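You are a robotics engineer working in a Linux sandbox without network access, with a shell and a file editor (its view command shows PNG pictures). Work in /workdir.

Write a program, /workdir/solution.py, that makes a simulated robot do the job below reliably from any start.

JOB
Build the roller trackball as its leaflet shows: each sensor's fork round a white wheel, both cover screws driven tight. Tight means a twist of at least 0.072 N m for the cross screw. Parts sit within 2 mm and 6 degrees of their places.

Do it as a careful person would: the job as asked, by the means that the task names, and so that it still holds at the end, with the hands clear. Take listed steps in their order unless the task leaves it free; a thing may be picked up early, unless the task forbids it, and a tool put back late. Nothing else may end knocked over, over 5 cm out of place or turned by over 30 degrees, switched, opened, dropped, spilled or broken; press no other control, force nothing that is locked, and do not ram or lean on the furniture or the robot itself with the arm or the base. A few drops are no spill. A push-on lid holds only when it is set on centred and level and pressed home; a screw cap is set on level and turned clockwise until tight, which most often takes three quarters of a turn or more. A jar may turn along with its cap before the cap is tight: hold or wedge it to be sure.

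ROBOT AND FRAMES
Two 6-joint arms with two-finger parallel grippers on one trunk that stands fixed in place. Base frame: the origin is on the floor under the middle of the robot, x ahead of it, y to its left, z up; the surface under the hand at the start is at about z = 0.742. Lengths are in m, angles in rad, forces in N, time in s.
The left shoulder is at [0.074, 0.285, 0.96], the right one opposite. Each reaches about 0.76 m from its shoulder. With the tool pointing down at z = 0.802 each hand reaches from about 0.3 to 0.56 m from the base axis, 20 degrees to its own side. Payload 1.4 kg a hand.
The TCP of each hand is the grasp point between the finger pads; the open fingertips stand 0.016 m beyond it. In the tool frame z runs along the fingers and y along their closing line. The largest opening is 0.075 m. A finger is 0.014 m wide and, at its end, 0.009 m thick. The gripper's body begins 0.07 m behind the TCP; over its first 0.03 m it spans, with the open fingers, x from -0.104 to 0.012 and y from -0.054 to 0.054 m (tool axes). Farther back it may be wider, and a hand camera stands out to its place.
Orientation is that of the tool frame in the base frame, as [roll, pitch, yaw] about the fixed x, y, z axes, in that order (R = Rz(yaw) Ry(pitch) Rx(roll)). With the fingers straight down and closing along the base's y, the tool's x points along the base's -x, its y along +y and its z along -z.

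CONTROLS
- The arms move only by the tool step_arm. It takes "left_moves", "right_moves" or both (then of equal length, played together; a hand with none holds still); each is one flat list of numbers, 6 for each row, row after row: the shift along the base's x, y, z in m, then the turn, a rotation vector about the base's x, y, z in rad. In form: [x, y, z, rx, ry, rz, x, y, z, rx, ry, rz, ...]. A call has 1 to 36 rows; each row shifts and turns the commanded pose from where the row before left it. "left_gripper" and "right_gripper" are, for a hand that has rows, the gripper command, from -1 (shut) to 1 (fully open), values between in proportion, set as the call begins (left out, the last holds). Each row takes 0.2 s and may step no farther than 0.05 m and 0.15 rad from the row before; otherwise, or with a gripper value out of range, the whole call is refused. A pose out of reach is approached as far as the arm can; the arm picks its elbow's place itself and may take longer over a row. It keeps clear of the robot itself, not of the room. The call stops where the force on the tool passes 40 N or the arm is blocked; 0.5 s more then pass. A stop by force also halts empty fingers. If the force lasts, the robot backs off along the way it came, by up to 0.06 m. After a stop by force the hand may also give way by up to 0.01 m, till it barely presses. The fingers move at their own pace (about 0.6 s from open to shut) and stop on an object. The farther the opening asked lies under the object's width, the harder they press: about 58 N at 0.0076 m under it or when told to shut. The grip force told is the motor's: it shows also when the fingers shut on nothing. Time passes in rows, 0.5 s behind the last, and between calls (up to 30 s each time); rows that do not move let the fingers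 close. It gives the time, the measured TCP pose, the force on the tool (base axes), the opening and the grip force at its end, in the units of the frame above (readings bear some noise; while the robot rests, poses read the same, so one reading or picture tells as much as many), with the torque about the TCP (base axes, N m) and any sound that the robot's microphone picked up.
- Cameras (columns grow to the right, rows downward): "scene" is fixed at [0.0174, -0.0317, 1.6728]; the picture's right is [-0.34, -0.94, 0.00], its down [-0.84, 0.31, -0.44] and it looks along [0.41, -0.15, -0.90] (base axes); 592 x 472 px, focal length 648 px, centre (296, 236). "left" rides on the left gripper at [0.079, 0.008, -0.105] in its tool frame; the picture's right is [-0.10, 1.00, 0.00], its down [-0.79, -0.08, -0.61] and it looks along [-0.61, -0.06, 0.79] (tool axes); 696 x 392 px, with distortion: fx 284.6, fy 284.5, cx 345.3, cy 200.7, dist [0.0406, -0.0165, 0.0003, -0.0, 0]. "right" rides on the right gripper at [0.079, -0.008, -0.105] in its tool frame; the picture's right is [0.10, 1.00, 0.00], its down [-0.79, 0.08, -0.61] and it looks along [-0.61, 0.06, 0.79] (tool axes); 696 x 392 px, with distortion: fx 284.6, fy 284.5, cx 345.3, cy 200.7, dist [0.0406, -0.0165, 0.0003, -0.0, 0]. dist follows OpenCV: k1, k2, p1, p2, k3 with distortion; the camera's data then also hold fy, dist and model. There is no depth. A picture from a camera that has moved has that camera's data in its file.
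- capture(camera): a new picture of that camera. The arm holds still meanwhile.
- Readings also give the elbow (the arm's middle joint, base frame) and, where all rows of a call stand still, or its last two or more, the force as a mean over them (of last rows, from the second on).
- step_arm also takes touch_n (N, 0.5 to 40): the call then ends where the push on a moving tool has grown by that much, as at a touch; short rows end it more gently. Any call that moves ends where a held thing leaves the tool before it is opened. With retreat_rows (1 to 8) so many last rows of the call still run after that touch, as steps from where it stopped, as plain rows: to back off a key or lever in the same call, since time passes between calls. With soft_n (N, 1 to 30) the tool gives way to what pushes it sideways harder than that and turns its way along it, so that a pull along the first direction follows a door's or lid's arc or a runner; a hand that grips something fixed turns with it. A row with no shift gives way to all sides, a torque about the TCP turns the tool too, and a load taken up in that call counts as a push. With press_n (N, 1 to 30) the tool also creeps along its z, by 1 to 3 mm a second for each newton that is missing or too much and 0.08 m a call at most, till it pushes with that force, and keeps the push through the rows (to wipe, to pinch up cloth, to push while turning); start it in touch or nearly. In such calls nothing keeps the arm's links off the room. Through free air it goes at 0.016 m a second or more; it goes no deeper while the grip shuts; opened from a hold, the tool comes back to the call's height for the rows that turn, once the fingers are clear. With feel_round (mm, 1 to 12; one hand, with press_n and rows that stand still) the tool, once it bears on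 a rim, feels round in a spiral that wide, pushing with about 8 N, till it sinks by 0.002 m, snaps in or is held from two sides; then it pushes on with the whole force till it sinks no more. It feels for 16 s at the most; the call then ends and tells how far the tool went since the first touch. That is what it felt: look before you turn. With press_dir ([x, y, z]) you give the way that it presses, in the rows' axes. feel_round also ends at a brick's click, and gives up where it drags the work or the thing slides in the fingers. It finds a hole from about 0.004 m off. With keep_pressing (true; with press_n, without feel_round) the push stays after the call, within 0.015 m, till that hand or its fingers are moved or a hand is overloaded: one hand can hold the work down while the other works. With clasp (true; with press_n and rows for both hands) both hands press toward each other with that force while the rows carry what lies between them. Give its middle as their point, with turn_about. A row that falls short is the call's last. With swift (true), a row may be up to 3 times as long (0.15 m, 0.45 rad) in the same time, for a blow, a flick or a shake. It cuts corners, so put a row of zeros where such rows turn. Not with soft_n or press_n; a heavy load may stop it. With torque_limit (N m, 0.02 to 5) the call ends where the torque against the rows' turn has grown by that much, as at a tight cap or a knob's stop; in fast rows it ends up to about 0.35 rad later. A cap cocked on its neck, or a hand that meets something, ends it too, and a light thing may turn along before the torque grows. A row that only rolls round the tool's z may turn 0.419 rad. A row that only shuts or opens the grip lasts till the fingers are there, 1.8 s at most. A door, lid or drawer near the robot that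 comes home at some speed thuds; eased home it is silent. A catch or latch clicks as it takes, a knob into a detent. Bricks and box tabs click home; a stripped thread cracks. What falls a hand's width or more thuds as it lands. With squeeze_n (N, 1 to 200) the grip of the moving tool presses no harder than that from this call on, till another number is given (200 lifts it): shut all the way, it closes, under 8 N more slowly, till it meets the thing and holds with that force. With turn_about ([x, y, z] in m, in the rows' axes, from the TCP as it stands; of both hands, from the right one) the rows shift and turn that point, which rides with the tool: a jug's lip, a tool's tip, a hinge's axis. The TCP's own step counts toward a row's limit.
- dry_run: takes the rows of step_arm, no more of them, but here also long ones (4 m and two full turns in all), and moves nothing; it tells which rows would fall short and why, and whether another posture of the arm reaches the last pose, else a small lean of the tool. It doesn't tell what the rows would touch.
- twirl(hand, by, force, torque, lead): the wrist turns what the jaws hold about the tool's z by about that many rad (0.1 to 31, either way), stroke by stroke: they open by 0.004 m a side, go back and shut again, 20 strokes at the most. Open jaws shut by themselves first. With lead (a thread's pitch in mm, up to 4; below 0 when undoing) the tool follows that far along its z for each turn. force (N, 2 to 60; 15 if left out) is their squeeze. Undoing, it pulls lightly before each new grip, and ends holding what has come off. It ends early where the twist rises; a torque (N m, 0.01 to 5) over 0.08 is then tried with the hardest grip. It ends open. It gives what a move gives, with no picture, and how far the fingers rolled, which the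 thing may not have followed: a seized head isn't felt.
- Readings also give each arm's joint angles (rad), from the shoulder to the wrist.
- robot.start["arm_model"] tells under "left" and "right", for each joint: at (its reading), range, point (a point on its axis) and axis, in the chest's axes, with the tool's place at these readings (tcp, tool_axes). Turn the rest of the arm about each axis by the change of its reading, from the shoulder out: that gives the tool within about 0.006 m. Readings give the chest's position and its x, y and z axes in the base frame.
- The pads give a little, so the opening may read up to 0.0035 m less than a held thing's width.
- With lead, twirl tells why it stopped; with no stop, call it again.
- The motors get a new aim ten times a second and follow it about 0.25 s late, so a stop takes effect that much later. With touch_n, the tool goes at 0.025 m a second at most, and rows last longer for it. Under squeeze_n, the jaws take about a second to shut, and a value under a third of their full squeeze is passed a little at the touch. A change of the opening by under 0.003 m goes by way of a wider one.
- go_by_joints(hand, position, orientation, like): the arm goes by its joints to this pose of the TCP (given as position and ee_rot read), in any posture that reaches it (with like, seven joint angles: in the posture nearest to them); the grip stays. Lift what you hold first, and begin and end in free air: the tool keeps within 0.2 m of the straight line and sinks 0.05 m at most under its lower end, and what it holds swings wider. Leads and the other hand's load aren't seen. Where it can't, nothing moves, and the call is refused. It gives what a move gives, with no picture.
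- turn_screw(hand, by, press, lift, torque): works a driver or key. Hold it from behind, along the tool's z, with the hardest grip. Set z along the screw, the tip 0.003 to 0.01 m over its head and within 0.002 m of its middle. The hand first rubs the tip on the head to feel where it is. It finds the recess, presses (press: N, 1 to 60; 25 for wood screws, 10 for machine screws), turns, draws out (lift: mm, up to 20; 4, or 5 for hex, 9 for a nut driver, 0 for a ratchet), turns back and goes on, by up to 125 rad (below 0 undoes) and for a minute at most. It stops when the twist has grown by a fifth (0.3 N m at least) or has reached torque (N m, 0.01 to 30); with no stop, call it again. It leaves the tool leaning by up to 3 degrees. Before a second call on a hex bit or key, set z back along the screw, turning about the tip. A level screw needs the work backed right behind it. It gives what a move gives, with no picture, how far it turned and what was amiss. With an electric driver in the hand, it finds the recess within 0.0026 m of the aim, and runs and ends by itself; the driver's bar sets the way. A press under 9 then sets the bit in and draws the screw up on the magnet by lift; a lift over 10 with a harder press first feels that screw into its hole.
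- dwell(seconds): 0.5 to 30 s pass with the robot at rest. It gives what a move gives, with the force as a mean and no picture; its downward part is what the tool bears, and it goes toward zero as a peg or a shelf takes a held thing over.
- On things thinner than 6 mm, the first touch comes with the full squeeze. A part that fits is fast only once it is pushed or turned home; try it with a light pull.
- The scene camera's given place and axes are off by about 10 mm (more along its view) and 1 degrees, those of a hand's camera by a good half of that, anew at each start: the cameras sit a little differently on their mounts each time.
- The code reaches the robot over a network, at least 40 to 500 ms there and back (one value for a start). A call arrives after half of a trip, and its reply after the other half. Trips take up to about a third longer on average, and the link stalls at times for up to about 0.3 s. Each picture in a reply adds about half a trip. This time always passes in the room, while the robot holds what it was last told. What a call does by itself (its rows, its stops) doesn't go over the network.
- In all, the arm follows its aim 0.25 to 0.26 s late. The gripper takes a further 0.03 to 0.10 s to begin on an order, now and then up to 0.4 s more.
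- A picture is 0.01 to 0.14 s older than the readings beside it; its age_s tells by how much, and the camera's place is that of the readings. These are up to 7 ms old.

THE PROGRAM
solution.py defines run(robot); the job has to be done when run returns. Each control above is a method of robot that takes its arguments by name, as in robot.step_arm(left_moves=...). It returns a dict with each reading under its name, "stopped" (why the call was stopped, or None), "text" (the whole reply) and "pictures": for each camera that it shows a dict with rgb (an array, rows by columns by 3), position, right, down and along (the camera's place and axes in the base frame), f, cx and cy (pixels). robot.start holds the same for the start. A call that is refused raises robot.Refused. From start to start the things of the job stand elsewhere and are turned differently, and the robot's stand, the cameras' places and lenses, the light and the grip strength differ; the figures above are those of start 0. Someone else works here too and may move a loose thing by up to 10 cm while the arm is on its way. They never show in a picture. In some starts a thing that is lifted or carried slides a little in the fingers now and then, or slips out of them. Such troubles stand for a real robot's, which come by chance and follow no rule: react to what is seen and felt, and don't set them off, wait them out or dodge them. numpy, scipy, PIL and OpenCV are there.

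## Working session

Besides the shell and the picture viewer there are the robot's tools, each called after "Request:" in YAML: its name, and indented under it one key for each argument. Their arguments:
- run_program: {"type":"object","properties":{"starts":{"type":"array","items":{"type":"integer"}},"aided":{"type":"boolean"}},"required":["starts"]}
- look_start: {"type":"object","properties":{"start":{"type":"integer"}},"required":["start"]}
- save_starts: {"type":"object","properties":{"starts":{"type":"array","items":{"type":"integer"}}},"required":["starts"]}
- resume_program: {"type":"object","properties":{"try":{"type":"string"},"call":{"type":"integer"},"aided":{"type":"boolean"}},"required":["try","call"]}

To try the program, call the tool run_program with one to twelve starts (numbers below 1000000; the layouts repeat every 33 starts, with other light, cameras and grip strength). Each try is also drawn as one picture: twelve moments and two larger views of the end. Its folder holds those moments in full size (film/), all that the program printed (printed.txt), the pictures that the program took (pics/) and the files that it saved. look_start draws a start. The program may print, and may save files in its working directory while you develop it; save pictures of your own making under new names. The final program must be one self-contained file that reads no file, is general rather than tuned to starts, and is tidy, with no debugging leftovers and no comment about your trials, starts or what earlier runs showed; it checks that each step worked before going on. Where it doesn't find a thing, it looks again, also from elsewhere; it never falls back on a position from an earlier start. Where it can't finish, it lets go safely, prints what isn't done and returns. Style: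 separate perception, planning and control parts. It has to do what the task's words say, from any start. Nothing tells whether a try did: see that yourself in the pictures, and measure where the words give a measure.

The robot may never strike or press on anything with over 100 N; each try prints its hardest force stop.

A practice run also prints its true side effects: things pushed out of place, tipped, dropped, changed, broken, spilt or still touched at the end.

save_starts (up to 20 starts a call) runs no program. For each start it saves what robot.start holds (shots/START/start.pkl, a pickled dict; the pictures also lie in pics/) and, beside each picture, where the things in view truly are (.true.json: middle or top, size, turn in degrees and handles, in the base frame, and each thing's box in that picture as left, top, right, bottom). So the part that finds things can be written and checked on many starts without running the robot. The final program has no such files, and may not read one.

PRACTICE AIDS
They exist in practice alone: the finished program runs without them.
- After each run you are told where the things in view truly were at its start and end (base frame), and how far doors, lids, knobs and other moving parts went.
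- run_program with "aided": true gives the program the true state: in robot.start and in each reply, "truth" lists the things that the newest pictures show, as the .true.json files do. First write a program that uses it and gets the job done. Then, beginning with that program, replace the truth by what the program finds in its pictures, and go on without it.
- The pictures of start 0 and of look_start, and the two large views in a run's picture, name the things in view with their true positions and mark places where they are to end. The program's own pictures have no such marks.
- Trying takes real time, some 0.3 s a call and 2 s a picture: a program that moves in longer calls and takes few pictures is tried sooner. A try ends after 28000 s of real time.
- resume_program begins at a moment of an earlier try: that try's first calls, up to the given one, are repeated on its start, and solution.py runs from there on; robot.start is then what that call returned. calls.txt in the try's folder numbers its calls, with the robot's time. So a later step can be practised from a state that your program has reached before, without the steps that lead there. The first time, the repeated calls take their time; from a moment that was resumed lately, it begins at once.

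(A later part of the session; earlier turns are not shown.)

```bash
cd /workdir; ls runs | tail -14; wc -l src/*.py; cat src/i_arm.py
```

```text
048_start223
048_start227
049_start231
049_start232
049_start233
049_start234
049_start236
049_start237
049_start238
049_start241
049_start243
049_start254
049_start256
049_start260
   216 src/a_geometry.py
   144 src/b_shapes.py
    87 src/c_chain.py
   184 src/d_match.py
   284 src/e_world.py
   196 src/f_search.py
   226 src/g_survey.py
   414 src/h_plan.py
   231 src/i_arm.py
   448 src/j_handle.py
   276 src/k_job.py
  2706 total
# ======================================================================================
# Control
# ======================================================================================

def eased(count):
    """Shares of a way, from just after its start to its end, that begin and end gently."""
    return (1 - np.cos(np.pi * np.arange(1, count + 1) / count)) / 2


class Arm:
    """Moves one soft arm: it leads each joint by its friction, and learns that friction as it goes."""

    STIFFNESS = np.array([80, 80, 80, 10, 10, 10])
    BANDS = np.array([9.5, 26.5, 16.5, 15.5, 14, 13.8]) * 1e-3
    CENTRES = np.array([0, -4, -2.5, -2, 0, 0]) * 1e-3
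    SCATTER = np.array([2.0, 3.0, 3.5, 3.0, 2.0, 2.0]) * 1e-3
    WEIGHTS = {HOUSING: 6.9, COVER: 1.5, DRIVER: 1.0}

    def __init__(self, robot, world, name):
        self.robot, self.world, self.name = robot, world, name
        self.hand, self.chain = world.hands[name], world.hands[name].chain
        self.command = self.chain.tool_at(self.hand.read)
        self.adrift = False
        self.friction = np.c_[self.CENTRES, self.BANDS]
        self.friction_spread = np.array([np.diag([3e-3, 0.2 * band]) ** 2 for band in self.BANDS])

    def call(self, control, **arguments):
        """Runs one of the robot's controls and takes in its readings."""
        try:
            reply = getattr(self.robot, control)(**arguments)
        except self.robot.Refused as refusal:
            raise Trouble(str(refusal)) from None
        for hand in self.world.hands.values():
            hand.note(reply)
        return reply

    def held(self):
        return next((thing for thing in self.world.things.values() if thing.carrier is self.hand), None)

    def let_drift(self):
        """Notes that the robot has moved the commanded pose by itself."""
        self.command, self.adrift = self.chain.tool_at(self.hand.read), True

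    def send(self, commands, **options):
        """Commands a row of joint readings, as steps of the tool; the robot takes these to four decimals."""
        rows = []
        for goal in self.chain.tool_at(np.clip(commands, *self.chain.limits.T)):
            gap = gap_between(self.command, goal)
            for left in range(int(max(np.linalg.norm(gap[:3]) / 0.049, np.linalg.norm(gap[3:]) / 0.147)) + 1, 0, -1):
                rows.append((gap_between(self.command, goal) / left).round(4))
                self.command = moved_by(self.command, rows[-1])
        for first in range(0, len(rows), 36):
            reply = self.call("step_arm", **{self.name + "_moves": np.concatenate(rows[first:first + 36]).tolist()}, **options)
            reason = reply["stopped"] or next((f"{key}: {reply[key]}" for key in reply if "out of reach" in key), None)
            if reason:
                self.let_drift()
                raise Trouble(reason)

    def lead(self, path):
        """For a path of true joint angles: the commands, and at its end the readings, ways of moving and slack command."""
        at, reads = self.hand.read, self.hand.read_of(np.array(path))
        ways, commands = np.zeros(6), []
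        for read, load, (centre, band) in zip(reads, self.bearing(reads), self.friction.T + self.loaded(reads)):
            moving = np.abs(read - at) > 4e-4
            ways, at = np.where(moving, np.sign(read - at), ways), np.where(moving, read, at)
            commands.append(at + centre + load + ways * band)
        return commands, at, ways, at + centre

    def pressing(self, force, joints, point=np.zeros(3)):
        """The lead that makes a point of the tool press down with a force, at one set of joint angles or many."""
        tools, points, axes = self.chain.forward(joints)
        return -force * np.cross(axes, apply(tools, point[None]) - points)[..., 2] / self.STIFFNESS

    def follow(self, path, push=0.0, opening=None):
        """Takes the joints along a path of true angles, pushes down at its end, and leaves them slack."""
        commands, at, ways, slack = self.lead(path)
        load = self.bearing(at)
        if push:
            commands += [commands[-1] + share * (self.pressing(push, at) - load) for share in (0.5, 1)]
        self.send(commands + [commands[-1]] * 2 + [slack if push else slack + load], **self.jaws(opening))
        # To keep clear of itself, the robot may shift the commanded pose without a word.
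        self.adrift |= not push and np.linalg.norm(gap_between(*self.chain.tool_at(np.array([at, self.hand.read])))[:3]) > 6.5 * MM
        if not push and not self.adrift:
            self.learn(ways, at - self.hand.read)

    def bearing(self, reads):
        """The lead that each joint needs to bear the weight of the held thing."""
        thing = self.held()
        return self.pressing(-self.WEIGHTS.get(thing.shape, 0), reads, thing.frame[:3, 3]) if thing else np.zeros_like(reads)

    def loaded(self, reads):
        """How the arm's weight shifts and widens the friction of the shoulder and the elbow."""
        tools, points, axes = self.chain.forward(reads)
        masses = np.stack([points[:, 2], points[:, 3], tools[:, :3] @ [-0.03, 0, -0.1, 1]], 1)
        loads = np.zeros((len(reads), 1, 6))
        for joint, usual in ((1, 0.8), (2, 0.4)):
            loads[:, 0, joint] = np.abs(np.cross(axes[:, joint, None], masses - points[:, joint, None])[..., 2] @ [1, 0.8, 1]) - usual
        return loads * [[-6e-3], [26e-3]]

    def learn(self, ways, lags):
        for joint in np.flatnonzero(ways):
            slope = np.array([1, ways[joint]])
            spread = self.friction_spread[joint] + np.diag([1.0e-3, 0.5e-3]) ** 2
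            gain = spread @ slope / (slope @ spread @ slope + self.SCATTER[joint] ** 2)
            self.friction[joint] += gain * np.clip(lags[joint], -8e-3, 8e-3)
            self.friction_spread[joint] = spread - np.outer(gain, slope @ spread)
        usual, leeway = np.c_[self.CENTRES, self.BANDS], np.c_[2 * self.SCATTER, 0.4 * self.BANDS]
        self.friction = np.clip(self.friction, usual - leeway, usual + leeway)

    def jaws(self, opening):
        return {} if opening is None else {self.name + "_gripper": float(np.clip(opening / 0.0375 - 1, -1, 1))}

    def set_jaws(self, opening, **options):
        self.send([self.chain.solve(self.command)] * 2, **self.jaws(opening), **options)

    def grasp(self, grip):
        """Shuts the jaws; they open again unless they meet the width of the grip."""
        self.set_jaws(0, squeeze_n=200)
        if -4.5 * MM < self.hand.opening - grip.width < 2 * MM + grip.play:
            return True
        self.set_jaws(grip.opening)
        return False

    def course(self, stations):
        """A path by the joints through some stations."""
        stations = np.array([self.hand.joints(), *stations])
        places = self.chain.tool_at(stations)[:, :3, 3]
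        rows = np.maximum(np.linalg.norm(np.diff(places, axis=0), axis=1) / 0.026,
                          np.abs(np.diff(stations, axis=0)).max(1) / 0.085) + 0.1
        marks = np.r_[0, np.cumsum(rows)]
        shares = eased(int(marks[-1]) + 3) * marks[-1]
        return list(np.array([np.interp(shares, marks, column) for column in stations.T]).T)

    def outline(self, path, count):
        """A few long rows that stand for a path in a dry run."""
        commands = np.clip(self.lead(path)[0], *self.chain.limits.T)
        tools = [self.command, *self.chain.tool_at(commands[np.unique(np.linspace(0, len(path) - 1, count).astype(int))])]
        return [gap_between(start, end) for start, end in zip(tools, tools[1:])]

    def line(self, goals, pace, start=None):
        """Joint angles along straight lines through some poses of the tool."""
        poses = [self.hand.where() if start is None else start]
        for goal in goals:
            gap = gap_between(poses[-1], goal)
            count = int(max(np.linalg.norm(gap[:3]) / pace, np.linalg.norm(gap[3:]) / (8 * pace))) + 2
            poses += [moved_by(poses[-1], gap * share) for share in eased(count)]
        path = self.chain.solve(np.array(poses[1:]))
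        if self.chain.leeway(self.hand.read_of(path)).min() < -0.02:
            raise Barred(f"the {self.name} hand cannot reach that far")
        return list(path)

    def slide(self, *goals, pace=6 * MM, push=0.0):
        self.follow(self.line(goals, pace), push)

    def rise(self, height, pace=6 * MM):
        self.slide(shift(z=height) @ self.hand.where(), pace=pace)

    def resync(self):
        """Makes the commanded pose known again if it is in doubt; the hand has to be in free air."""
        if not self.adrift:
            return
        tool = self.chain.tool_at(self.hand.read)
        self.call("go_by_joints", hand=self.name, position=tool[:3, 3].tolist(),
                  orientation=Rotation.from_matrix(tool[:3, :3]).as_euler("xyz").tolist())
        self.command, self.adrift = tool, False
        self.set_jaws(None)

    def misfit(self, goal, point, size):
        """The weighted error at a point of the tool, and how each joint changes it."""
        tool, weights = self.hand.where(), np.array([1, 1, 1, 0.6 * size, 0.6 * size, size])
        slopes = adjoint(pose(-tool[:3, :3] @ point)) @ self.chain.jacobian(self.hand.joints())
        return weights * gap_between(tool @ pose(point), goal @ pose(point)), weights[:, None] * slopes

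    def trim(self, goal, point, size, tolerance, landing=False):
        """Works off a small error with as few joints as will do, and returns whether nothing blocks the tool.

        For a landing, the shoulder is left to finish it.
        """
        errors = []
        for patience in np.arange(1, 6, 0.16):
            if landing and self.misfit(goal, point, size)[0][2] < -12 * MM:
                self.follow(self.dip(shift(z=5 * MM) @ goal, point))
            error, slopes = self.misfit(goal, point, size)
            if landing:
                along = np.outer(unit(slopes[:, 1]), unit(slopes[:, 1]))
                error, slopes = error - along @ error, slopes - 0.75 * along @ slopes
            errors.append(error)
            if np.linalg.norm(error) < tolerance * patience:
                return True
            if len(errors) > 3 and np.min(errors[-3:] @ unit(error)) > 3 * MM:
                break
            steps = [np.linalg.lstsq(slopes * used, error, rcond=1e-3)[0]
                     for used in itertools.product((0, 1), (0,) if landing else (0, 1), *[(0, 1)] * 4) if any(used)]
            scatter = (0.6 * self.SCATTER * np.linalg.norm(slopes, axis=0)) ** 2
            step = min(steps, key=lambda step: np.sum((error - slopes @ step) ** 2) + scatter @ (np.abs(step) > 1e-9)
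                       + (8 * MM) ** 2 * step @ step)
            self.follow([self.hand.joints() + step])
        return False

    def poised(self, goal, height):
        """The pose from which the shoulder alone brings the tool down by a height to a goal."""
        joints = self.chain.solve(goal)
        joints[1] += height / self.chain.jacobian(joints)[2, 1]
        return self.chain.tool_at(joints)

    def dip(self, goal, point):
        """Joint angles by which the shoulder alone takes a point of the tool to its height at a goal."""
        error, slopes = self.misfit(goal, point, 0)
        return [self.hand.joints() + np.eye(6)[1] * share * error[2] / slopes[2, 1] for share in (*eased(5), 1)]

    def land(self, goal, point, depth, push):
        """Lowers the tool by the shoulder alone to the height of a goal, then straight on by a depth."""
        path = self.dip(goal, point)
        rim = self.chain.tool_at(path[-1])
        self.follow(path + self.line([shift(z=-depth) @ rim], 1.5 * MM, rim), push)

    def orbit(self, point, angles, pitch=0.0):
        """Joint angles that turn the tool about the line from its wrist to a point, and lower it as along a thread."""
        start, axis = self.hand.where() @ pose(point), unit(point - self.chain.wrist)
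        return self.chain.solve(np.array([shift(z=-pitch * angle / (2 * np.pi)) @ start @ turn(*angle * axis) @ pose(-point)
                                          for angle in angles]))

    def half_turn(self, point, force, pitch):
        """The commands that press a point of the tool down (three rows), then take the tool half a turn round it."""
        path = self.orbit(point, np.r_[0, 0, np.linspace(0, np.pi, 25)], pitch) + [0, 1e-3, 0, 0, 0, 0]
        return self.lead(path)[0] + self.pressing(force, path, point) * np.r_[0.5, np.ones(len(path) - 1)][:, None]

    def view(self):
        return View(self.hand, Picture(self.robot.capture(camera=self.name)["pictures"][self.name], self.hand.gain))
```

```bash
cd /workdir; cat src/j_handle.py
```

```text
def spiral(attempt, spacing):
    """Where to aim, beside the believed place, after some attempts that have missed."""
    return spacing * np.sqrt(attempt) * np.array([np.cos(2.4 * attempt), np.sin(2.4 * attempt), 0])


def is_seated(shape, frame, seat):
    """Whether a shape at a pose fills, near enough, the space that it does in its seat."""
    return cKDTree(apply(seat, shape.points)).query(apply(frame, shape.corners))[0].max() < 2.8 * MM


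class Missing(Trouble):
    """A thing is not where it was believed to be."""

    def __init__(self, thing):
        super().__init__(f"the {thing.name} is not where it was expected")
        thing.lose()


class Handler:
    """The skills that the steps of the job are made of: looking, taking, fitting and laying down."""

    OUTLOOKS = dict(right=[(0.25, -0.34, 0.97, 0, -14), (0.33, -0.34, 0.97, 0, 0), (0.41, -0.34, 0.97, 0, 17),
                           (0.41, -0.13, 0.97, 0, 17), (0.33, -0.13, 0.96, 0, 0), (0.25, -0.13, 0.97, 0, -14)],
                    left=[(0.25, 0.12, 0.97, 0, -14), (0.33, 0.12, 0.96, 0, 0), (0.41, 0.12, 0.97, 0, 17)])
    PARKS = dict(left=tool_down(0.25, 0.42, 0.98, 20), right=tool_down(0.26, -0.34, 0.98))
    MEETING = flat(0.40, 0.07, 60 * DEG, 0.9) @ turn(y=25 * DEG) @ turn(x=-20 * DEG)
    RUN_UPS = dict(left=0.06, right=0.1)
    OFFERED = np.array([4 * MM, 4 * MM, 4 * MM, 1 * DEG, 1.5 * DEG, 1.5 * DEG])
    IN_JAWS = np.array([0.6 * MM, 0.15 * MM, 0.6 * MM, 0.4 * DEG, 0.6 * DEG, 0.4 * DEG])
    SLIPPED = np.array([3 * MM, 0.3 * MM, 3 * MM, 1 * DEG, 5 * DEG, 1 * DEG])
    COCKED = np.array([0.6 * MM, 0.3 * MM, 0.6 * MM, 10 * DEG, 4 * DEG, 0.4 * DEG])
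    IN_SEAT = np.array([1.2 * MM, 1.2 * MM, 1.0 * MM, 1.5 * DEG, 1.5 * DEG, 2 * DEG])

    def __init__(self, robot):
        self.robot, self.world = robot, World(robot.start)
        self.things = self.world.things
        self.survey = Survey(self.world)
        self.planner = Planner(self.world, self.survey)
        self.arms = {name: Arm(robot, self.world, name) for name in HANDS}
        self.surveys = 0

    def allowed(self, *moves):
        """Whether the robot, which keeps clear of itself, would let some arms follow their paths one after the other."""
        rows = [(arm, row) for arm, path in moves for row in arm.outline(path, 24 // len(moves))]
        plan = {arm.name + "_moves": np.concatenate([row * (mover is arm) for mover, row in rows]).tolist() for arm, _ in moves}
        return "fall short" not in self.robot.dry_run(**plan)["text"]

    def travel(self, arm, goal, opening=None, drop=0.0):
        """Takes a hand to a pose by a clear way, provided that it could drop by some height from there."""
        arm.resync()
        joints = arm.chain.solve(goal)
        descent = list(arm.chain.solve(np.array([shift(z=-share * drop) @ goal for share in (0.5, 1)]))) if drop else []
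        for stations in self.planner.ways(arm.hand, joints):
            path = arm.course(stations)
            if self.allowed((arm, path + descent)):
                return arm.follow(path, opening=None if arm.held() else opening)
        self.planner.barred.append((arm.hand, joints))
        raise Barred(f"no clear way for the {arm.name} hand")

    def regain(self, arm):
        """After a trouble: notes whether the hand has lost its load, and brings it into free air."""
        thing = arm.held()
        if thing and arm.hand.opening < 0.55 * thing.grip.width:
            thing.lose()
        if arm.adrift or arm.hand.where()[2, 3] < TABLE + 0.07:
            arm.follow(arm.course([self.planner.lifted(arm.hand, arm.hand.joints(), 0.05)]))
        arm.resync()

    def park(self, arm):
        if np.linalg.norm(gap_between(arm.hand.where(), self.PARKS[arm.name])[:3]) > 0.04:
            self.travel(arm, self.PARKS[arm.name], 0.075)

    def use(self, hand):
        """The arm of a hand, once the other arm is out of its way."""
        self.park(self.arms[self.world.other(hand).name])
        return self.arms[hand.name]

    def look_around(self):
        """Surveys the table with both hand cameras, from other places each time."""
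        views, (aside, swivel) = [], [(0, 0), (0.04, 20), (0.02, -20)][self.surveys % 3]
        self.surveys += 1
        for name, outlooks in self.OUTLOOKS.items():
            arm = self.use(self.world.hands[name])
            for x, y, z, yaw, pitch in outlooks:
                goal = arm.chain.tool_at(arm.hand.true_of(arm.chain.solve(tool_down(x, y + aside, z, yaw + swivel, pitch))))
                with contextlib.suppress(Barred):
                    self.travel(arm, goal, 0.075)
                    views.append(arm.view())
        self.survey.take_in(views)

    def look(self, arm, wanted=None):
        """Takes a picture and learns from the large things that it shows, and last from a wanted thing on the table."""
        view = arm.view()
        self.world.age(view)
        for thing in self.survey.landmarks():
            if thing is not wanted and not thing.lost and view.shows(apply(thing.where(), thing.shape.points)).mean() > 0.45:
                self.world.observe(view, thing, least=0.53)
        if wanted:
            self.world.seek(view, wanted)
        return view

    def vantages(self, place, skipped=0):
        """Brings an empty hand to one good pose after another for a close look at a place, and gives its arm each time."""
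        for hand, tool in itertools.islice(self.planner.vantages(place), skipped, 8):
            if not self.arms[hand.name].held():
                try:
                    self.travel(self.use(hand), tool, 0.075)
                except Barred:
                    continue
                yield self.arms[hand.name]

    def examine(self, thing, place, hints=()):
        """Looks at a place from up to three sides, until it is clear whether a lost part lies there, and how."""
        views = []
        for arm in self.vantages(place, max(self.surveys - 1, 0) % 2):
            views.append(self.look(arm))
            if not self.survey.recognise(views[-2:], thing, place, hints) or len(views) > 2:
                break
            place = place if thing.lost else apply(thing.where(), thing.shape.corners).mean(0)
        if thing.shape is COVER and not thing.lost:
            self.survey.find_holes(thing, views)

    def locate(self, arm, thing, insist=True):
        """Looks at a thing that lies on the table or on another thing; a glinting screw is placed by what bears it."""
        view = self.look(arm, thing.root())
        if thing.root() not in view.seen and insist:
            raise Missing(thing.root())
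        if thing.shape is SENSOR and thing.carrier is None and insist:
            scores = [likeness(view, view.tints, SENSOR, inverse(view.camera()) @ thing.where() @ turn(z=yaw * DEG), 5)[0] for yaw in (0, 90, 180, 270)]
            if scores[0] < max(0.35, max(scores) - 0.12):
                raise Missing(thing)
        if thing.carrier and thing.shape is not SCREW and not self.world.inspect(view, thing, self.IN_SEAT) and insist:
            raise Missing(thing)

    def check_held(self, view, thing, fresh=False):
        """Measures how a thing sits in the jaws, and returns whether it shows; once that is known, only a clear slip counts."""
        pivot, believed = inverse(thing.frame) @ spot(0, 0, 11), inverse(view.camera()) @ thing.where()
        firm, loose = (adjoint(pivot) @ np.diag(spread ** 2) @ adjoint(pivot).T
                       for spread in (self.IN_JAWS, self.COCKED if thing.shape is SCREW else self.SLIPPED))
        if thing.shape is SCREW:
            fits = [self.world.match(view, thing, loose, believed @ pivot @ turn(x=sideways * DEG, y=forward * DEG) @ inverse(pivot))
                    for sideways in (0, -6, 6, -12, 12) for forward in (0, -10, 10)]
            fit = max(fits, key=lambda fit: fit.count - (np.linalg.norm(step_of(inverse(believed) @ fit.frame)[3:]) / (5 * DEG)) ** 2)
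        else:
            near = self.world.match(view, thing, firm)
            far = (self.world.match if near.share > 0.45 else self.world.search)(view, thing, loose)
            fit = far if far.count > 1.35 * near.count and far.share > (0.33 if thing.shape is DRIVER else 0.5) else near
        fit = fit if fit.share > 0.3 else Fit(believed)
        step = step_of(inverse(believed) @ fit.frame)
        if fresh or step @ fit.information @ step > 80:
            # A single camera tells poorly how far away a small thing is.
            depth = np.r_[unit(inverse(fit.frame)[:3, 3]) * 2 * MM, 0, 0, 0]
            thing.correct(step)
            self.world.enrol(thing, np.linalg.inv(np.linalg.inv(loose) + fit.information / 4) + np.outer(depth, depth))
        return fit.share > 0

    def take(self, hand, thing, grip, lift=Planner.HOVER):
        """Picks a thing up, and checks that it is in the hand."""
        if thing.carrier is hand:
            return
        arm, carrier = self.use(hand), thing.carrier
        if carrier is None:
            self.world.loosen(thing, [1 * MM, 1 * MM, 0, 0, 0, 0.5 * DEG])
        self.travel(arm, shift(z=Planner.HOVER) @ thing.where() @ grip.frame, grip.opening, Planner.HOVER + 3 * MM)
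        self.locate(arm, thing)
        arm.slide(shift(z=14 * MM) @ thing.where() @ grip.frame, thing.where() @ grip.frame)
        self.locate(arm, thing, insist=False)
        arrived = arm.trim(thing.where() @ grip.frame, np.array([0, 0, 11 * MM]), 20 * MM, 0.35 * MM if thing.shape is SCREW else 0.6 * MM)
        if not (arrived and arm.grasp(grip)):
            self.planner.barred += [] if arrived else [(hand, hand.joints())]
            arm.rise(Planner.HOVER)
            grip.cost += 2
            raise Missing(thing) if arrived or carrier is None else Trouble(f"something keeps the hand from the {thing.name}")
        if carrier:
            self.world.loosen(thing.root(), [1 * MM, 1 * MM, 0, 0, 0, 0.5 * DEG])
        start = hand.where()
        thing.hold(hand, grip, thing.where())
        self.world.enrol(thing, self.IN_JAWS)
        arm.slide(shift(z=8 * MM) @ start, shift(z=lift) @ start)
        if thing.shape is not SCREW and not grip.play and not self.check_held(arm.view(), thing, fresh=True) and thing.shape is not BALL:
            arm.slide(shift(z=6 * MM) @ start, start, pace=3 * MM)
            self.release(arm, thing, carrier)
            grip.cost += 4
            raise Trouble(f"the {thing.name} did not sit in the hand as expected")

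    def release(self, arm, thing, carrier):
        """Opens the jaws and lifts the hand off a thing."""
        arm.set_jaws(thing.grip.opening)
        if carrier is None:
            thing.frame, thing.carrier = levelled(thing.where(), resting_of(thing)), None
            self.world.set_down(thing, 2 * MM)
        else:
            thing.hand_over(carrier)
        arm.slide(shift(z=14 * MM) @ arm.hand.where(), shift(z=Planner.HOVER) @ arm.hand.where())

    def lay_down(self, thing, place, lift=Planner.HOVER):
        """Sets a held thing down on the table, and looks where it has come to lie."""
        arm = self.use(thing.carrier)
        self.travel(arm, shift(z=lift) @ place @ inverse(thing.frame), drop=lift + 3 * MM)
        view = self.look(arm)
        if not thing.grip.play:
            self.check_held(view, thing)
        goal = place @ inverse(thing.frame)
        arm.slide(shift(z=4 * MM) @ goal)
        arm.slide(shift(z=-1 * MM) @ goal, pace=1.5 * MM, push=1.0)
        self.release(arm, thing, None)
        if thing.grip.play and thing.shape in RESTINGS:
            self.examine(thing, apply(thing.where(), thing.shape.corners).mean(0))
        if thing.lost:
            raise Missing(thing)
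        self.locate(arm, thing, insist=not thing.grip.play)

    def watchers(self, arm, tip, drop):
        """An arm that holds a thing over the housing, and the other arm if that can be brought to watch from the side."""
        helper = self.arms[self.world.other(arm.hand).name]
        descent = arm.line([shift(y=np.sign(helper.chain.base[1]) * 0.018, z=-drop - 0.012) @ arm.hand.where()], 0.02)
        for tool in itertools.islice(self.planner.side_views(arm.held(), tip, drop), 8):
            for stations in self.planner.ways(helper.hand, helper.chain.solve(tool))[:2]:
                path = helper.course(stations)
                if self.allowed((helper, path), (arm, descent)):
                    helper.follow(path, opening=0.075)
                    return [arm, helper]
        return [arm]

    def watch_housing(self, arms, hidden=False):
        """Pictures of the housing from some arms; one of them has to show it, unless the cover hides it."""
        housing = self.things["housing"]
        views = [self.look(arm, housing) for arm in arms]
        if not hidden and not any(housing in view.seen for view in views):
            raise Missing(housing)
        return views

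    def align(self, arms, fresh):
        """Measures where the thing that the first of some arms holds is over the housing."""
        thing = arms[0].held()
        own, *others = self.watch_housing(arms, hidden=thing.shape is COVER and not fresh)
        if fresh or thing.shape is not SCREW:
            self.check_held(own, thing, fresh)
        for view in others:
            self.world.cross_check(view, thing)

    def check_seats(self, arms, parts):
        """Looks whether some parts sit in their seats; one that does not seem to is taken as lost."""
        views = self.watch_housing(arms, hidden=parts[0].shape is COVER)
        for part in parts:
            looks = [(self.world.match(view, part, self.IN_SEAT / 2), self.world.match(view, part, self.IN_SEAT * 3), view) for view in views]
            near, far, view = max(looks, key=lambda look: look[1].count)
            seen, seated = apply(far.frame, part.shape.corners), apply(inverse(view.camera()) @ part.where(), part.shape.corners)
            aside = np.linalg.norm(np.cross(seen - seated, unit(seated)), axis=1).max()
            if far.count > 1.35 * near.count and far.share > max(0.5, 1.2 * near.share) and aside > 2.5 * MM:
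                part.frame = inverse(part.carrier.where()) @ view.camera() @ far.frame
                raise Missing(part)
            shown = max(look[0].share for look in looks)
            if shown < 0.33 and part.shape is not SCREW:
                raise Missing(part)
            part.confirmed = shown > 0.56 and sum(look[0].count - 0.78 * look[1].count for look in looks) > 0

    def pass_over(self, thing, grip):
        """Hands a thing from one hand to the other in the air."""
        giver = self.use(thing.carrier)
        taker = self.arms[self.world.other(giver.hand).name]
        self.travel(giver, self.MEETING @ inverse(thing.frame))
        self.check_held(giver.view(), thing)
        offered = Thing(thing.name, thing.shape, thing.where())
        self.world.enrol(offered, self.OFFERED)

        def approach(distance):
            return offered.where() @ grip.frame @ shift(z=-distance)

        self.travel(taker, approach(self.RUN_UPS[taker.name]), grip.opening)
        for distance in (0.45 * self.RUN_UPS[taker.name], 0, None):
            view = taker.view()
            self.world.age(view)
            fit = self.world.search(view, offered, self.world.doubt(view, offered), reach=8)
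            if not self.world.observe(view, offered, fit.frame, least=0.35) and distance is not None:
                taker.slide(approach(self.RUN_UPS[taker.name]))
                raise Trouble(f"the {taker.name} hand does not see the {thing.name} where it is offered")
            if distance is not None:
                taker.slide(approach(distance + 8 * MM), approach(distance))
        taker.trim(approach(0), np.zeros(3), 60 * MM, 1 * MM)
        if not taker.grasp(grip):
            taker.slide(approach(self.RUN_UPS[taker.name]))
            raise Trouble(f"the jaws did not close on the {thing.name} as expected")
        giver.set_jaws(thing.grip.opening)
        thing.hold(taker.hand, grip, offered.where())
        giver.slide(giver.hand.where() @ shift(z=-self.RUN_UPS[giver.name]))
        self.park(giver)
        self.check_held(taker.view(), thing, fresh=True)


class Fitting:
    """Lowers a held part into its seat in the housing."""

    # For each kind of part: the heights over its seat at which it meets the rim and from which it comes.
    ENTRIES = {ENCODER: (3.2, 30), IDLER: (3.2, 30), SENSOR: (10.4, 35), BALL: (1.5, 45), COVER: (3.2, 55), SCREW: (10.8, 40)}

    def __init__(self, handler, part, seat):
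        self.handler, self.part, self.seat, self.housing = handler, part, seat, handler.things["housing"]
        self.arm = handler.use(part.carrier)
        self.rim, self.hover = np.array(self.ENTRIES[part.shape]) * MM

    def goal(self, height, aside=(0, 0, 0)):
        """The tool's pose with the part at a height over its seat, and aside of it in the seat's axes."""
        return shift(z=height) @ self.housing.where() @ self.seat @ pose(aside) @ inverse(self.part.frame)

    def tip(self):
        return apply(self.part.frame, [0, 0, self.part.shape.corners[:, 2].min()])

    def height(self):
        return (inverse(self.housing.where() @ self.seat) @ self.part.where())[2, 3]

    def run(self):
        handler, arm, part = self.handler, self.arm, self.part
        handler.travel(arm, self.goal(self.hover), drop=self.hover + 8 * MM - part.grip.short)
        arms = handler.watchers(arm, self.tip(), self.hover)
        for attempt in range(7):
            if self.enter(arms, spiral(attempt, 0.55 * MM)) and (part.grip.short or self.push_home()):
                handler.release(arm, part, self.housing)
                part.frame = part.seat = self.seat
                return handler.check_seats(arms, [part])
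            arm.rise(self.hover - self.height())
            arm.resync()
        raise Trouble(f"the {part.name} does not go into its seat")

    def enter(self, arms, aside):
        """Brings the part down past the rim of its seat; returns whether it went in."""
        arm, rim, depth = self.arm, self.rim, min(self.rim - self.part.grip.short + 0.5 * MM, 4.5 * MM)
        size = np.ptp(self.part.shape.corners, axis=0)[:2].max() / 2
        aside = aside + [0, -0.4 * MM * (self.part.shape is SENSOR), 0]
        self.handler.align(arms, fresh=True)
        arm.slide(self.goal(rim + 8 * MM), arm.poised(self.goal(rim, aside), 3.5 * MM))
        self.handler.align(arms, fresh=False)
        arm.trim(self.goal(rim, aside), self.tip(), size, 0.35 * MM, landing=True)
        arm.land(self.goal(rim, aside), self.tip(), depth, push=1.0 if depth > rim else 0.0)
        self.handler.world.loosen(self.housing, [0.7 * MM, 0.7 * MM, 0, 0, 0, 0.5 * DEG])
        return self.height() < max(rim - 0.45 * depth, 2.3 * MM)

    def push_home(self):
        """Presses the part down; a sensor leans on the back of its socket, to get past the low wall at the front."""
        arm = self.arm
        for lean in (2.5 * MM, 3.5 * MM, 4.5 * MM) if self.part.shape is SENSOR else (0,):
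            if lean:
                arm.slide(self.goal(6.5 * MM + lean / 3, (0, lean, 0)), pace=2 * MM)
            back = lean / 2 * (self.housing.where() @ self.seat)[:3, 1]
            arm.slide(pose(back - (self.height() + 1 * MM) * UP) @ arm.hand.where(), pace=2 * MM, push=4.0)
            if self.height() < max(0.25 * self.rim, 2 * MM):
                return True
        return False


class Screwing:
    """Drives one screw with the held screwdriver, half a turn at a stroke, until the wrist's roll lags behind its command."""

    RECESS, PITCH, PRESS = 2.8 * MM, 0.8 * MM, 7.0
    FREE_LAG, TIGHT_LAG = 0.024, 0.016
    SEATED = 48.1 * MM

    def __init__(self, handler, screw):
        self.handler, self.screw, self.driver = handler, screw, handler.things["screwdriver"]
        self.arm = handler.use(self.driver.carrier)
        self.misses, self.engaged, self.lags, self.stalls = 0, True, [], 0

    def tip(self):
        return apply(self.driver.frame, DRIVER_TIP)

    def offset(self):
        """Where the tip is, from the bottom of the screw's recess."""
        return apply(self.driver.where(), DRIVER_TIP) - self.screw.where()[:3, 3] + self.RECESS * UP

    def goal(self, height):
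        """The tool's pose at the start of a stroke, with the tip at a height over the screw's head."""
        place = self.screw.where()[:3, 3] + spiral(self.misses, 0.9 * MM) + height * UP
        return self.handler.planner.driving(self.arm.hand, self.tip(), place)

    def run(self):
        for _ in range(6):
            self.aim()
            tight = self.drive()
            self.arm.rise(0.02)
            if tight:
                return
        raise Trouble(f"the {self.screw.name} does not come tight")

    def aim(self):
        """Brings the tip over the screw's head, with both hand cameras."""
        arm, handler, self.misses = self.arm, self.handler, 0
        handler.travel(arm, self.goal(0.02), drop=0.035)
        arms = handler.watchers(arm, self.tip(), 0.02)
        handler.align(arms, fresh=True)
        arm.slide(arm.poised(self.goal(0), 4 * MM))
        handler.align(arms, fresh=False)
        handler.use(arm.hand)

    def drive(self):
        """Makes strokes for as long as the aim holds; returns whether the screw came tight."""
        for _ in range(24):
            self.arm.trim(self.goal(-0.5 * MM), self.tip(), 0.02, 0.6 * MM, landing=True)
            if self.stroke():
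                return True
            self.go_back()
            held = self.driver.frame
            self.handler.check_held(self.arm.view(), self.driver)
            if self.misses > 4 or np.linalg.norm(self.tip() - apply(held, DRIVER_TIP)) > 1 * MM:
                break
        return False

    def stroke(self):
        """Sets the bit in and turns it; returns whether the screw came tight."""
        arm, screw = self.arm, self.screw
        arm.send(arm.lead(arm.dip(self.goal(-self.RECESS - 0.5 * MM), self.tip()))[0])
        commands = arm.half_turn(self.tip(), self.PRESS, self.PITCH)
        arm.send(commands[:3])
        start, done, lag = self.offset(), 3, 0.0
        usual, early = max(np.median(self.lags[:24] or 0), self.FREE_LAG), screw.frame[2, 3] > self.SEATED + 2 * MM

        def on_head():
            offset = self.offset()
            return offset[2] > -4.2 * MM and np.linalg.norm(start[:2]) < 3.5 * MM and np.linalg.norm((offset - start)[:2]) < 8 * MM

        while done < len(commands) and lag < usual + self.TIGHT_LAG and on_head():
            rows = commands[done:done + (1 if lag > usual + self.TIGHT_LAG / 3 else 4 if early else 2)]
            arm.send([*rows, rows[-1]])
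            done, lag = done + len(rows), rows[-1][5] - arm.hand.read[5]
            if len(rows) > 1 and early:
                self.lags.append(lag)
        depth, self.engaged = self.offset()[2], on_head() and self.offset()[2] < 1.2 * MM
        if on_head():
            sunk = (depth - self.RECESS * (not self.engaged) - self.PITCH / 2) / 2
            screw.frame = shift(z=max(sunk, self.SEATED - 3 * MM - screw.frame[2, 3])) @ screw.frame
        self.misses += not self.engaged
        self.stalls = self.stalls + 1 if self.engaged and lag >= usual + self.TIGHT_LAG else 0
        arm.follow([arm.hand.joints()])
        return self.stalls > 2 * early

    def go_back(self):
        """Draws the bit out and turns it back."""
        arm = self.arm
        if self.engaged:
            arm.follow(arm.dip(self.goal(4 * MM), self.tip()))
        else:
            arm.rise(self.RECESS + 6 * MM - self.offset()[2])
        angle = arm.chain.solve(self.goal(0))[5] - arm.hand.joints()[5]
        path = list(arm.orbit(self.tip(), np.linspace(0, angle, int(abs(angle) / 0.14) + 2)))
        if not self.engaged:
            path += arm.line([arm.poised(self.goal(0), 4 * MM)], 6 * MM, arm.chain.tool_at(path[-1]))
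        arm.follow(path)
```

```bash
cd /workdir; cat src/k_job.py
```

```text
class Job(Handler):
    """The steps of the leaflet."""

    SEATS = {ENCODER: ENCODER_SEATS, IDLER: [IDLER_SEAT], SENSOR: SENSOR_SEATS, BALL: [BALL_SEAT], COVER: [COVER_SEAT],
             SCREW: SCREW_SEATS}
    # How the small parts show from high up: class of colour, height over the table, and least and greatest area (square mm).
    BLOBS = {BALL: (RED, 0.03, (1100, 3200)), SENSOR: (GREEN, 0.022, (50, 800)), IDLER: (OTHER, 0.01, (100, 600)),
             ENCODER: (DARK, 0.01, (150, 1200)), SCREW: (DARK, 0.005, (40, 350))}
    HOUSING_LIFT = 0.02

    def __init__(self, robot):
        super().__init__(robot)
        for name, shape in (("housing", HOUSING), ("cover", COVER), ("rest", LOADED_REST), ("screwdriver", DRIVER),
                            ("ball", BALL), ("sensor 1", SENSOR), ("sensor 2", SENSOR)):
            self.things[name] = Thing(name, shape)
        self.driver_place = self.driver_grip = None

    def steps(self):
        return [("find the parts", self.find_parts),
                ("place the housing", self.place_housing),
                ("fit the encoder rollers", lambda: self.fit_all(ENCODER)),
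                ("fit the idler roller", lambda: self.fit_all(ENCODER, IDLER)),
                ("fit the sensors", self.fit_sensors),
                ("set the ball in", lambda: self.fit_all(BALL)),
                ("put the cover on", self.close),
                ("put the screws in", lambda: self.fit_all(SCREW)),
                ("drive the screws tight", self.drive_screws),
                ("put the screwdriver back", self.return_driver),
                ("take the hands clear", self.withdraw)]

    def attempt(self, name, step):
        """Runs a step, again after each trouble; returns whether it was done."""
        self.planner.barred.clear()
        for count in range(10):
            try:
                if count:
                    self.recover(count > 2)
                step()
                return True
            except (Trouble, ArithmeticError, LookupError, ValueError) as trouble:
                print(f"{name}: {trouble}")
        return False

    def recover(self, apart):
        """Brings the hands into free air, or well apart, and finds again what is no longer where it was."""
        for arm in 2 * list(self.arms.values()):
            self.regain(arm)
        for arm in 2 * list(self.arms.values()) * apart:
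            with contextlib.suppress(Barred):
                self.park(arm)
        self.find_parts()

    def give_up(self):
        """Sets down what the hands hold, and takes them clear."""
        for count, arm in itertools.product(range(3), self.arms.values()):
            with contextlib.suppress(Trouble):
                self.regain(arm)
                if arm.held() is self.things["screwdriver"] and not count:
                    self.return_driver()
                if arm.held():
                    self.put_away(arm.held())
                self.park(arm)

    def of_kind(self, shape):
        return [thing for thing in self.things.values() if thing.shape is shape]

    def lost(self):
        return [thing for thing in self.things.values() if thing.lost]

    def find_parts(self):
        """Finds the things whose places are not known: first where they were last, then all over the table."""
        for thing in self.lost():
            if thing.shape in RESTINGS and thing.frame[2, 3] > 0 and not (self.find_on_rest(thing) or self.find_in_seat(thing)):
                self.find_again(thing)
        if not self.lost() and all(hand.anchored for hand in self.world.hands.values()):
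            return
        self.look_around()
        for rest in self.of_kind(LOADED_REST) if not self.things["rest"].lost else ():
            rest.shape = REST
            for name, shape, frame in zip(("encoder roller 1", "encoder roller 2", "idler roller", "screw 1", "screw 2"),
                                          (ENCODER, ENCODER, IDLER, SCREW, SCREW), ROLLER_RESTS + SCREW_RESTS):
                self.things[name] = Thing(name, shape, frame, rest)
                self.things[name].cradle = frame
        if not any(thing.lost for thing in self.survey.landmarks()):
            self.survey.chart()
            for thing in self.lost():
                self.find_small(thing)
            self.survey.chart()
        if self.lost():
            raise Trouble("cannot find the " + " and the ".join(thing.name for thing in self.lost()))
        if not all(hand.anchored for hand in self.world.hands.values()):
            raise Trouble("one of the hands has not seen any of the parts")

    def find_on_rest(self, part):
        """Looks whether a lost part that has not been taken yet is on the rest after all."""
        rest, scores = self.things["rest"], []
        if part.cradle is None or rest.lost:
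            return False
        for arm in itertools.islice(self.vantages((rest.where() @ part.cradle)[:3, 3]), 2):
            view = self.look(arm, rest)
            if rest in view.seen:
                scores.append(likeness(view, view.tints, part.shape, inverse(view.camera()) @ rest.where() @ part.cradle, 2)[0])
        if np.mean(scores or 0) > 0.55 + 0.03 * part.losses:
            part.carrier, part.frame, part.lost = rest, part.cradle, False
        return not part.lost

    def find_in_seat(self, part):
        """Looks from elsewhere whether a part that did not seem to be in its seat shows clearly there."""
        housing, last = self.things["housing"], part.frame
        if part.seat is None or housing.lost:
            return False
        for arm in itertools.islice(self.vantages((housing.where() @ part.seat)[:3, 3]), 2):
            part.carrier, part.frame, part.lost, part.confirmed = housing, part.seat, False, False
            with contextlib.suppress(Missing):
                self.check_seats([arm], [part])
            if part.confirmed:
                return True
            part.carrier, part.frame, part.lost = None, last, True
        return False

    def find_again(self, part):
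        """Looks for a part round its last place; it may turn out to be in its seat after all."""
        housing, seat = self.things["housing"], part.seat
        hints = [part.where()] + ([] if seat is None else [housing.where() @ seat])
        self.examine(part, np.r_[part.where()[:2, 3], TABLE + 0.02], hints)
        if part.lost:
            return
        part.seat = None
        if seat is not None and is_seated(part.shape, inverse(housing.where()) @ part.where(), seat):
            part.carrier, part.frame, part.seat, part.confirmed = housing, seat, seat, True

    def find_small(self, part):
        """Takes a close look at the blobs of a part's colour, those near its last place first, until it is found."""
        places = [place for place in self.survey.blobs(*self.BLOBS[part.shape]) if all(
            np.linalg.norm((known.where()[:3, 3] - place)[:2]) > 15 * MM for known in self.world.present() if known.shape not in LARGE)]
        if part.frame[2, 3] > 0:
            places.sort(key=lambda place: np.linalg.norm((part.where()[:3, 3] - place)[:2]) > 0.13)
        for place in places[:6]:
            self.examine(part, place)
            if not part.lost:
                part.seat = None
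                return

    def place_housing(self):
        """Turns and shifts the housing, where that brings its seats within easier reach."""
        housing = self.things["housing"]
        groups = [(self.of_kind(shape), self.SEATS[shape]) for shape in (ENCODER, IDLER, SENSOR)]
        for _ in range(6):
            poses, costs, obstacles = self.planner.stations(housing, groups)
            best = costs.argmin()
            if obstacles[best] and costs[best] + 5 < costs[0] and housing.carrier is None:
                part = obstacles[best][0]
                self.regrip(part, poses[best] @ self.SEATS[part.shape], [Thing("station", HOUSING, poses[best])])
                continue
            cost, hand, grip, index = self.planner.transfer(housing, poses, costs + [np.inf if things else 0 for things in obstacles])
            if cost + 5 > costs[0] and housing.carrier is None:
                return
            self.take(self.feasible((cost, hand), housing)[1], housing, grip, self.HOUSING_LIFT)
            self.lay_down(housing, poses[index], self.HOUSING_LIFT)
            if costs[index] < costs[best] + 5:
                return

    def fit_all(self, *shapes):
        for shape in shapes:
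            while any(part.seat is None for part in self.of_kind(shape)):
                self.fit_one_of(shape)

    def fit_one_of(self, shape):
        """Brings one of the loose parts of a kind to one of the empty seats."""
        housing, kind = self.things["housing"], self.of_kind(shape)
        parts = [part for part in kind if part.seat is None]
        seats = [seat for seat in self.SEATS[shape] if not any(
            part.seat is not None and np.allclose(part.seat[:3, 3], seat[:3, 3]) for part in kind)]
        turns = np.array(symmetries_of(shape))

        def plan(part, seat):
            return self.planner.transfer(part, housing.where() @ seat @ turns, lift=Fitting.ENTRIES[shape][1] * MM)

        costs = np.array([[min(plan(part, seat)[0], 30) for seat in seats] for part in parts])
        order = min(itertools.permutations(range(len(seats))), key=lambda order: costs[range(len(parts)), order].sum())
        first = min(range(len(parts)), key=lambda k: (not isinstance(parts[k].carrier, Hand), costs[k, order[k]]))
        part, seat = parts[first], seats[order[first]]
        for limit in (9 if shape is SENSOR else 50, 50) if shape is not BALL and not isinstance(part.carrier, Thing) else ():
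            if plan(part, seat)[0] > limit:
                self.regrip(part, housing.where() @ seat @ turns)
        _, hand, grip, _ = self.feasible(plan(part, seat), part)
        self.take(hand, part, grip)
        Fitting(self, part, seat @ turns[self.feasible(plan(part, seat), part)[3]]).run()

    def fit_sensors(self):
        """Fits the sensors, and looks again at what has not shown clearly in its seat, before the ball and the cover hide it."""
        self.fit_all(ENCODER, IDLER, SENSOR)
        housing = self.things["housing"]
        doubtful = [part for part in self.things.values() if part.carrier is housing and not part.confirmed]
        for arm in itertools.islice(self.vantages(apply(housing.where(), 0.04 * UP)), bool(doubtful)):
            self.check_seats([arm], doubtful)

    def close(self):
        """Puts the cover on; from then on the housing and all that is in it count as one thing."""
        self.fit_all(COVER)
        housing = self.things["housing"]
        for part in [part for part in self.things.values() if part.carrier is housing]:
            del self.things[part.name]
        housing.shape = CLOSED

    def drive_screws(self):
        """The left hand picks the screwdriver up, and the right hand takes it over from behind and turns it."""
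        driver = self.things["screwdriver"]
        if self.driver_place is None:
            self.driver_place = driver.where()

        def plan():
            return self.planner.transfer(driver, [self.MEETING], lift=0, hands=["left"])

        if driver.carrier is None or driver.grip.play:
            if not np.isfinite(plan()[0]):
                self.return_driver()
            _, hand, self.driver_grip, _ = self.feasible(plan(), driver)
            self.take(hand, driver, self.driver_grip)
        if driver.carrier.name == "left":
            self.pass_over(driver, DRIVING_GRIP)
        for screw in self.of_kind(SCREW):
            if not screw.tight:
                Screwing(self, screw).run()
                screw.tight = True

    def return_driver(self):
        driver = self.things["screwdriver"]
        if driver.carrier is None:
            astray = gap_between(driver.where(), self.driver_place)
            if np.linalg.norm(astray[:3]) < 0.015 and np.linalg.norm(astray[3:]) < 10 * DEG:
                return
            _, hand, grip, _ = self.feasible(self.planner.transfer(driver, [self.driver_place], exact=False), driver)
            self.take(hand, driver, grip)
        elif np.allclose(driver.grip.frame, DRIVING_GRIP.frame):
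            self.pass_over(driver, self.driver_grip)
        self.lay_down(driver, self.driver_place)

    def withdraw(self):
        for arm in self.arms.values():
            self.park(arm)

    @staticmethod
    def feasible(plan, thing):
        if not np.isfinite(plan[0]):
            raise Trouble(f"there is no room or reach to move the {thing.name}")
        return plan

    def regrip(self, part, seats, reserved=()):
        """Sets a part down where it can be taken by a grip that suits one of some seats."""
        poses, onward = self.planner.relay(part, seats, reserved)
        _, hand, grip, index = self.feasible(self.planner.transfer(part, poses, onward, exact=False), part)
        self.take(hand, part, grip)
        self.lay_down(part, poses[index])

    def put_away(self, thing):
        """Sets a held thing down on bare table, the way up that it hangs."""
        lying = pose(np.zeros(3), thing.where()[:3, :3])
        lying = shift(z=-apply(lying, thing.shape.corners)[:, 2].min()) @ lying
        poses = self.planner.free_poses(thing, self.planner.neighbours(thing), lying)
        index = self.feasible(self.planner.transfer(thing, poses, exact=False), thing)[3]
        arm = self.use(thing.carrier)
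        self.travel(arm, shift(z=Planner.HOVER) @ poses[index] @ inverse(thing.frame))
        arm.slide(poses[index] @ inverse(thing.frame), pace=3 * MM)
        self.release(arm, thing, None)


def run(robot):
    job = Job(robot)
    steps = job.steps()
    for index, (name, step) in enumerate(steps):
        if not job.attempt(name, step):
            job.give_up()
            print("Not done: " + "; ".join(name for name, _ in steps[index:]) + ".")
            return
    print("The trackball is built.")
```

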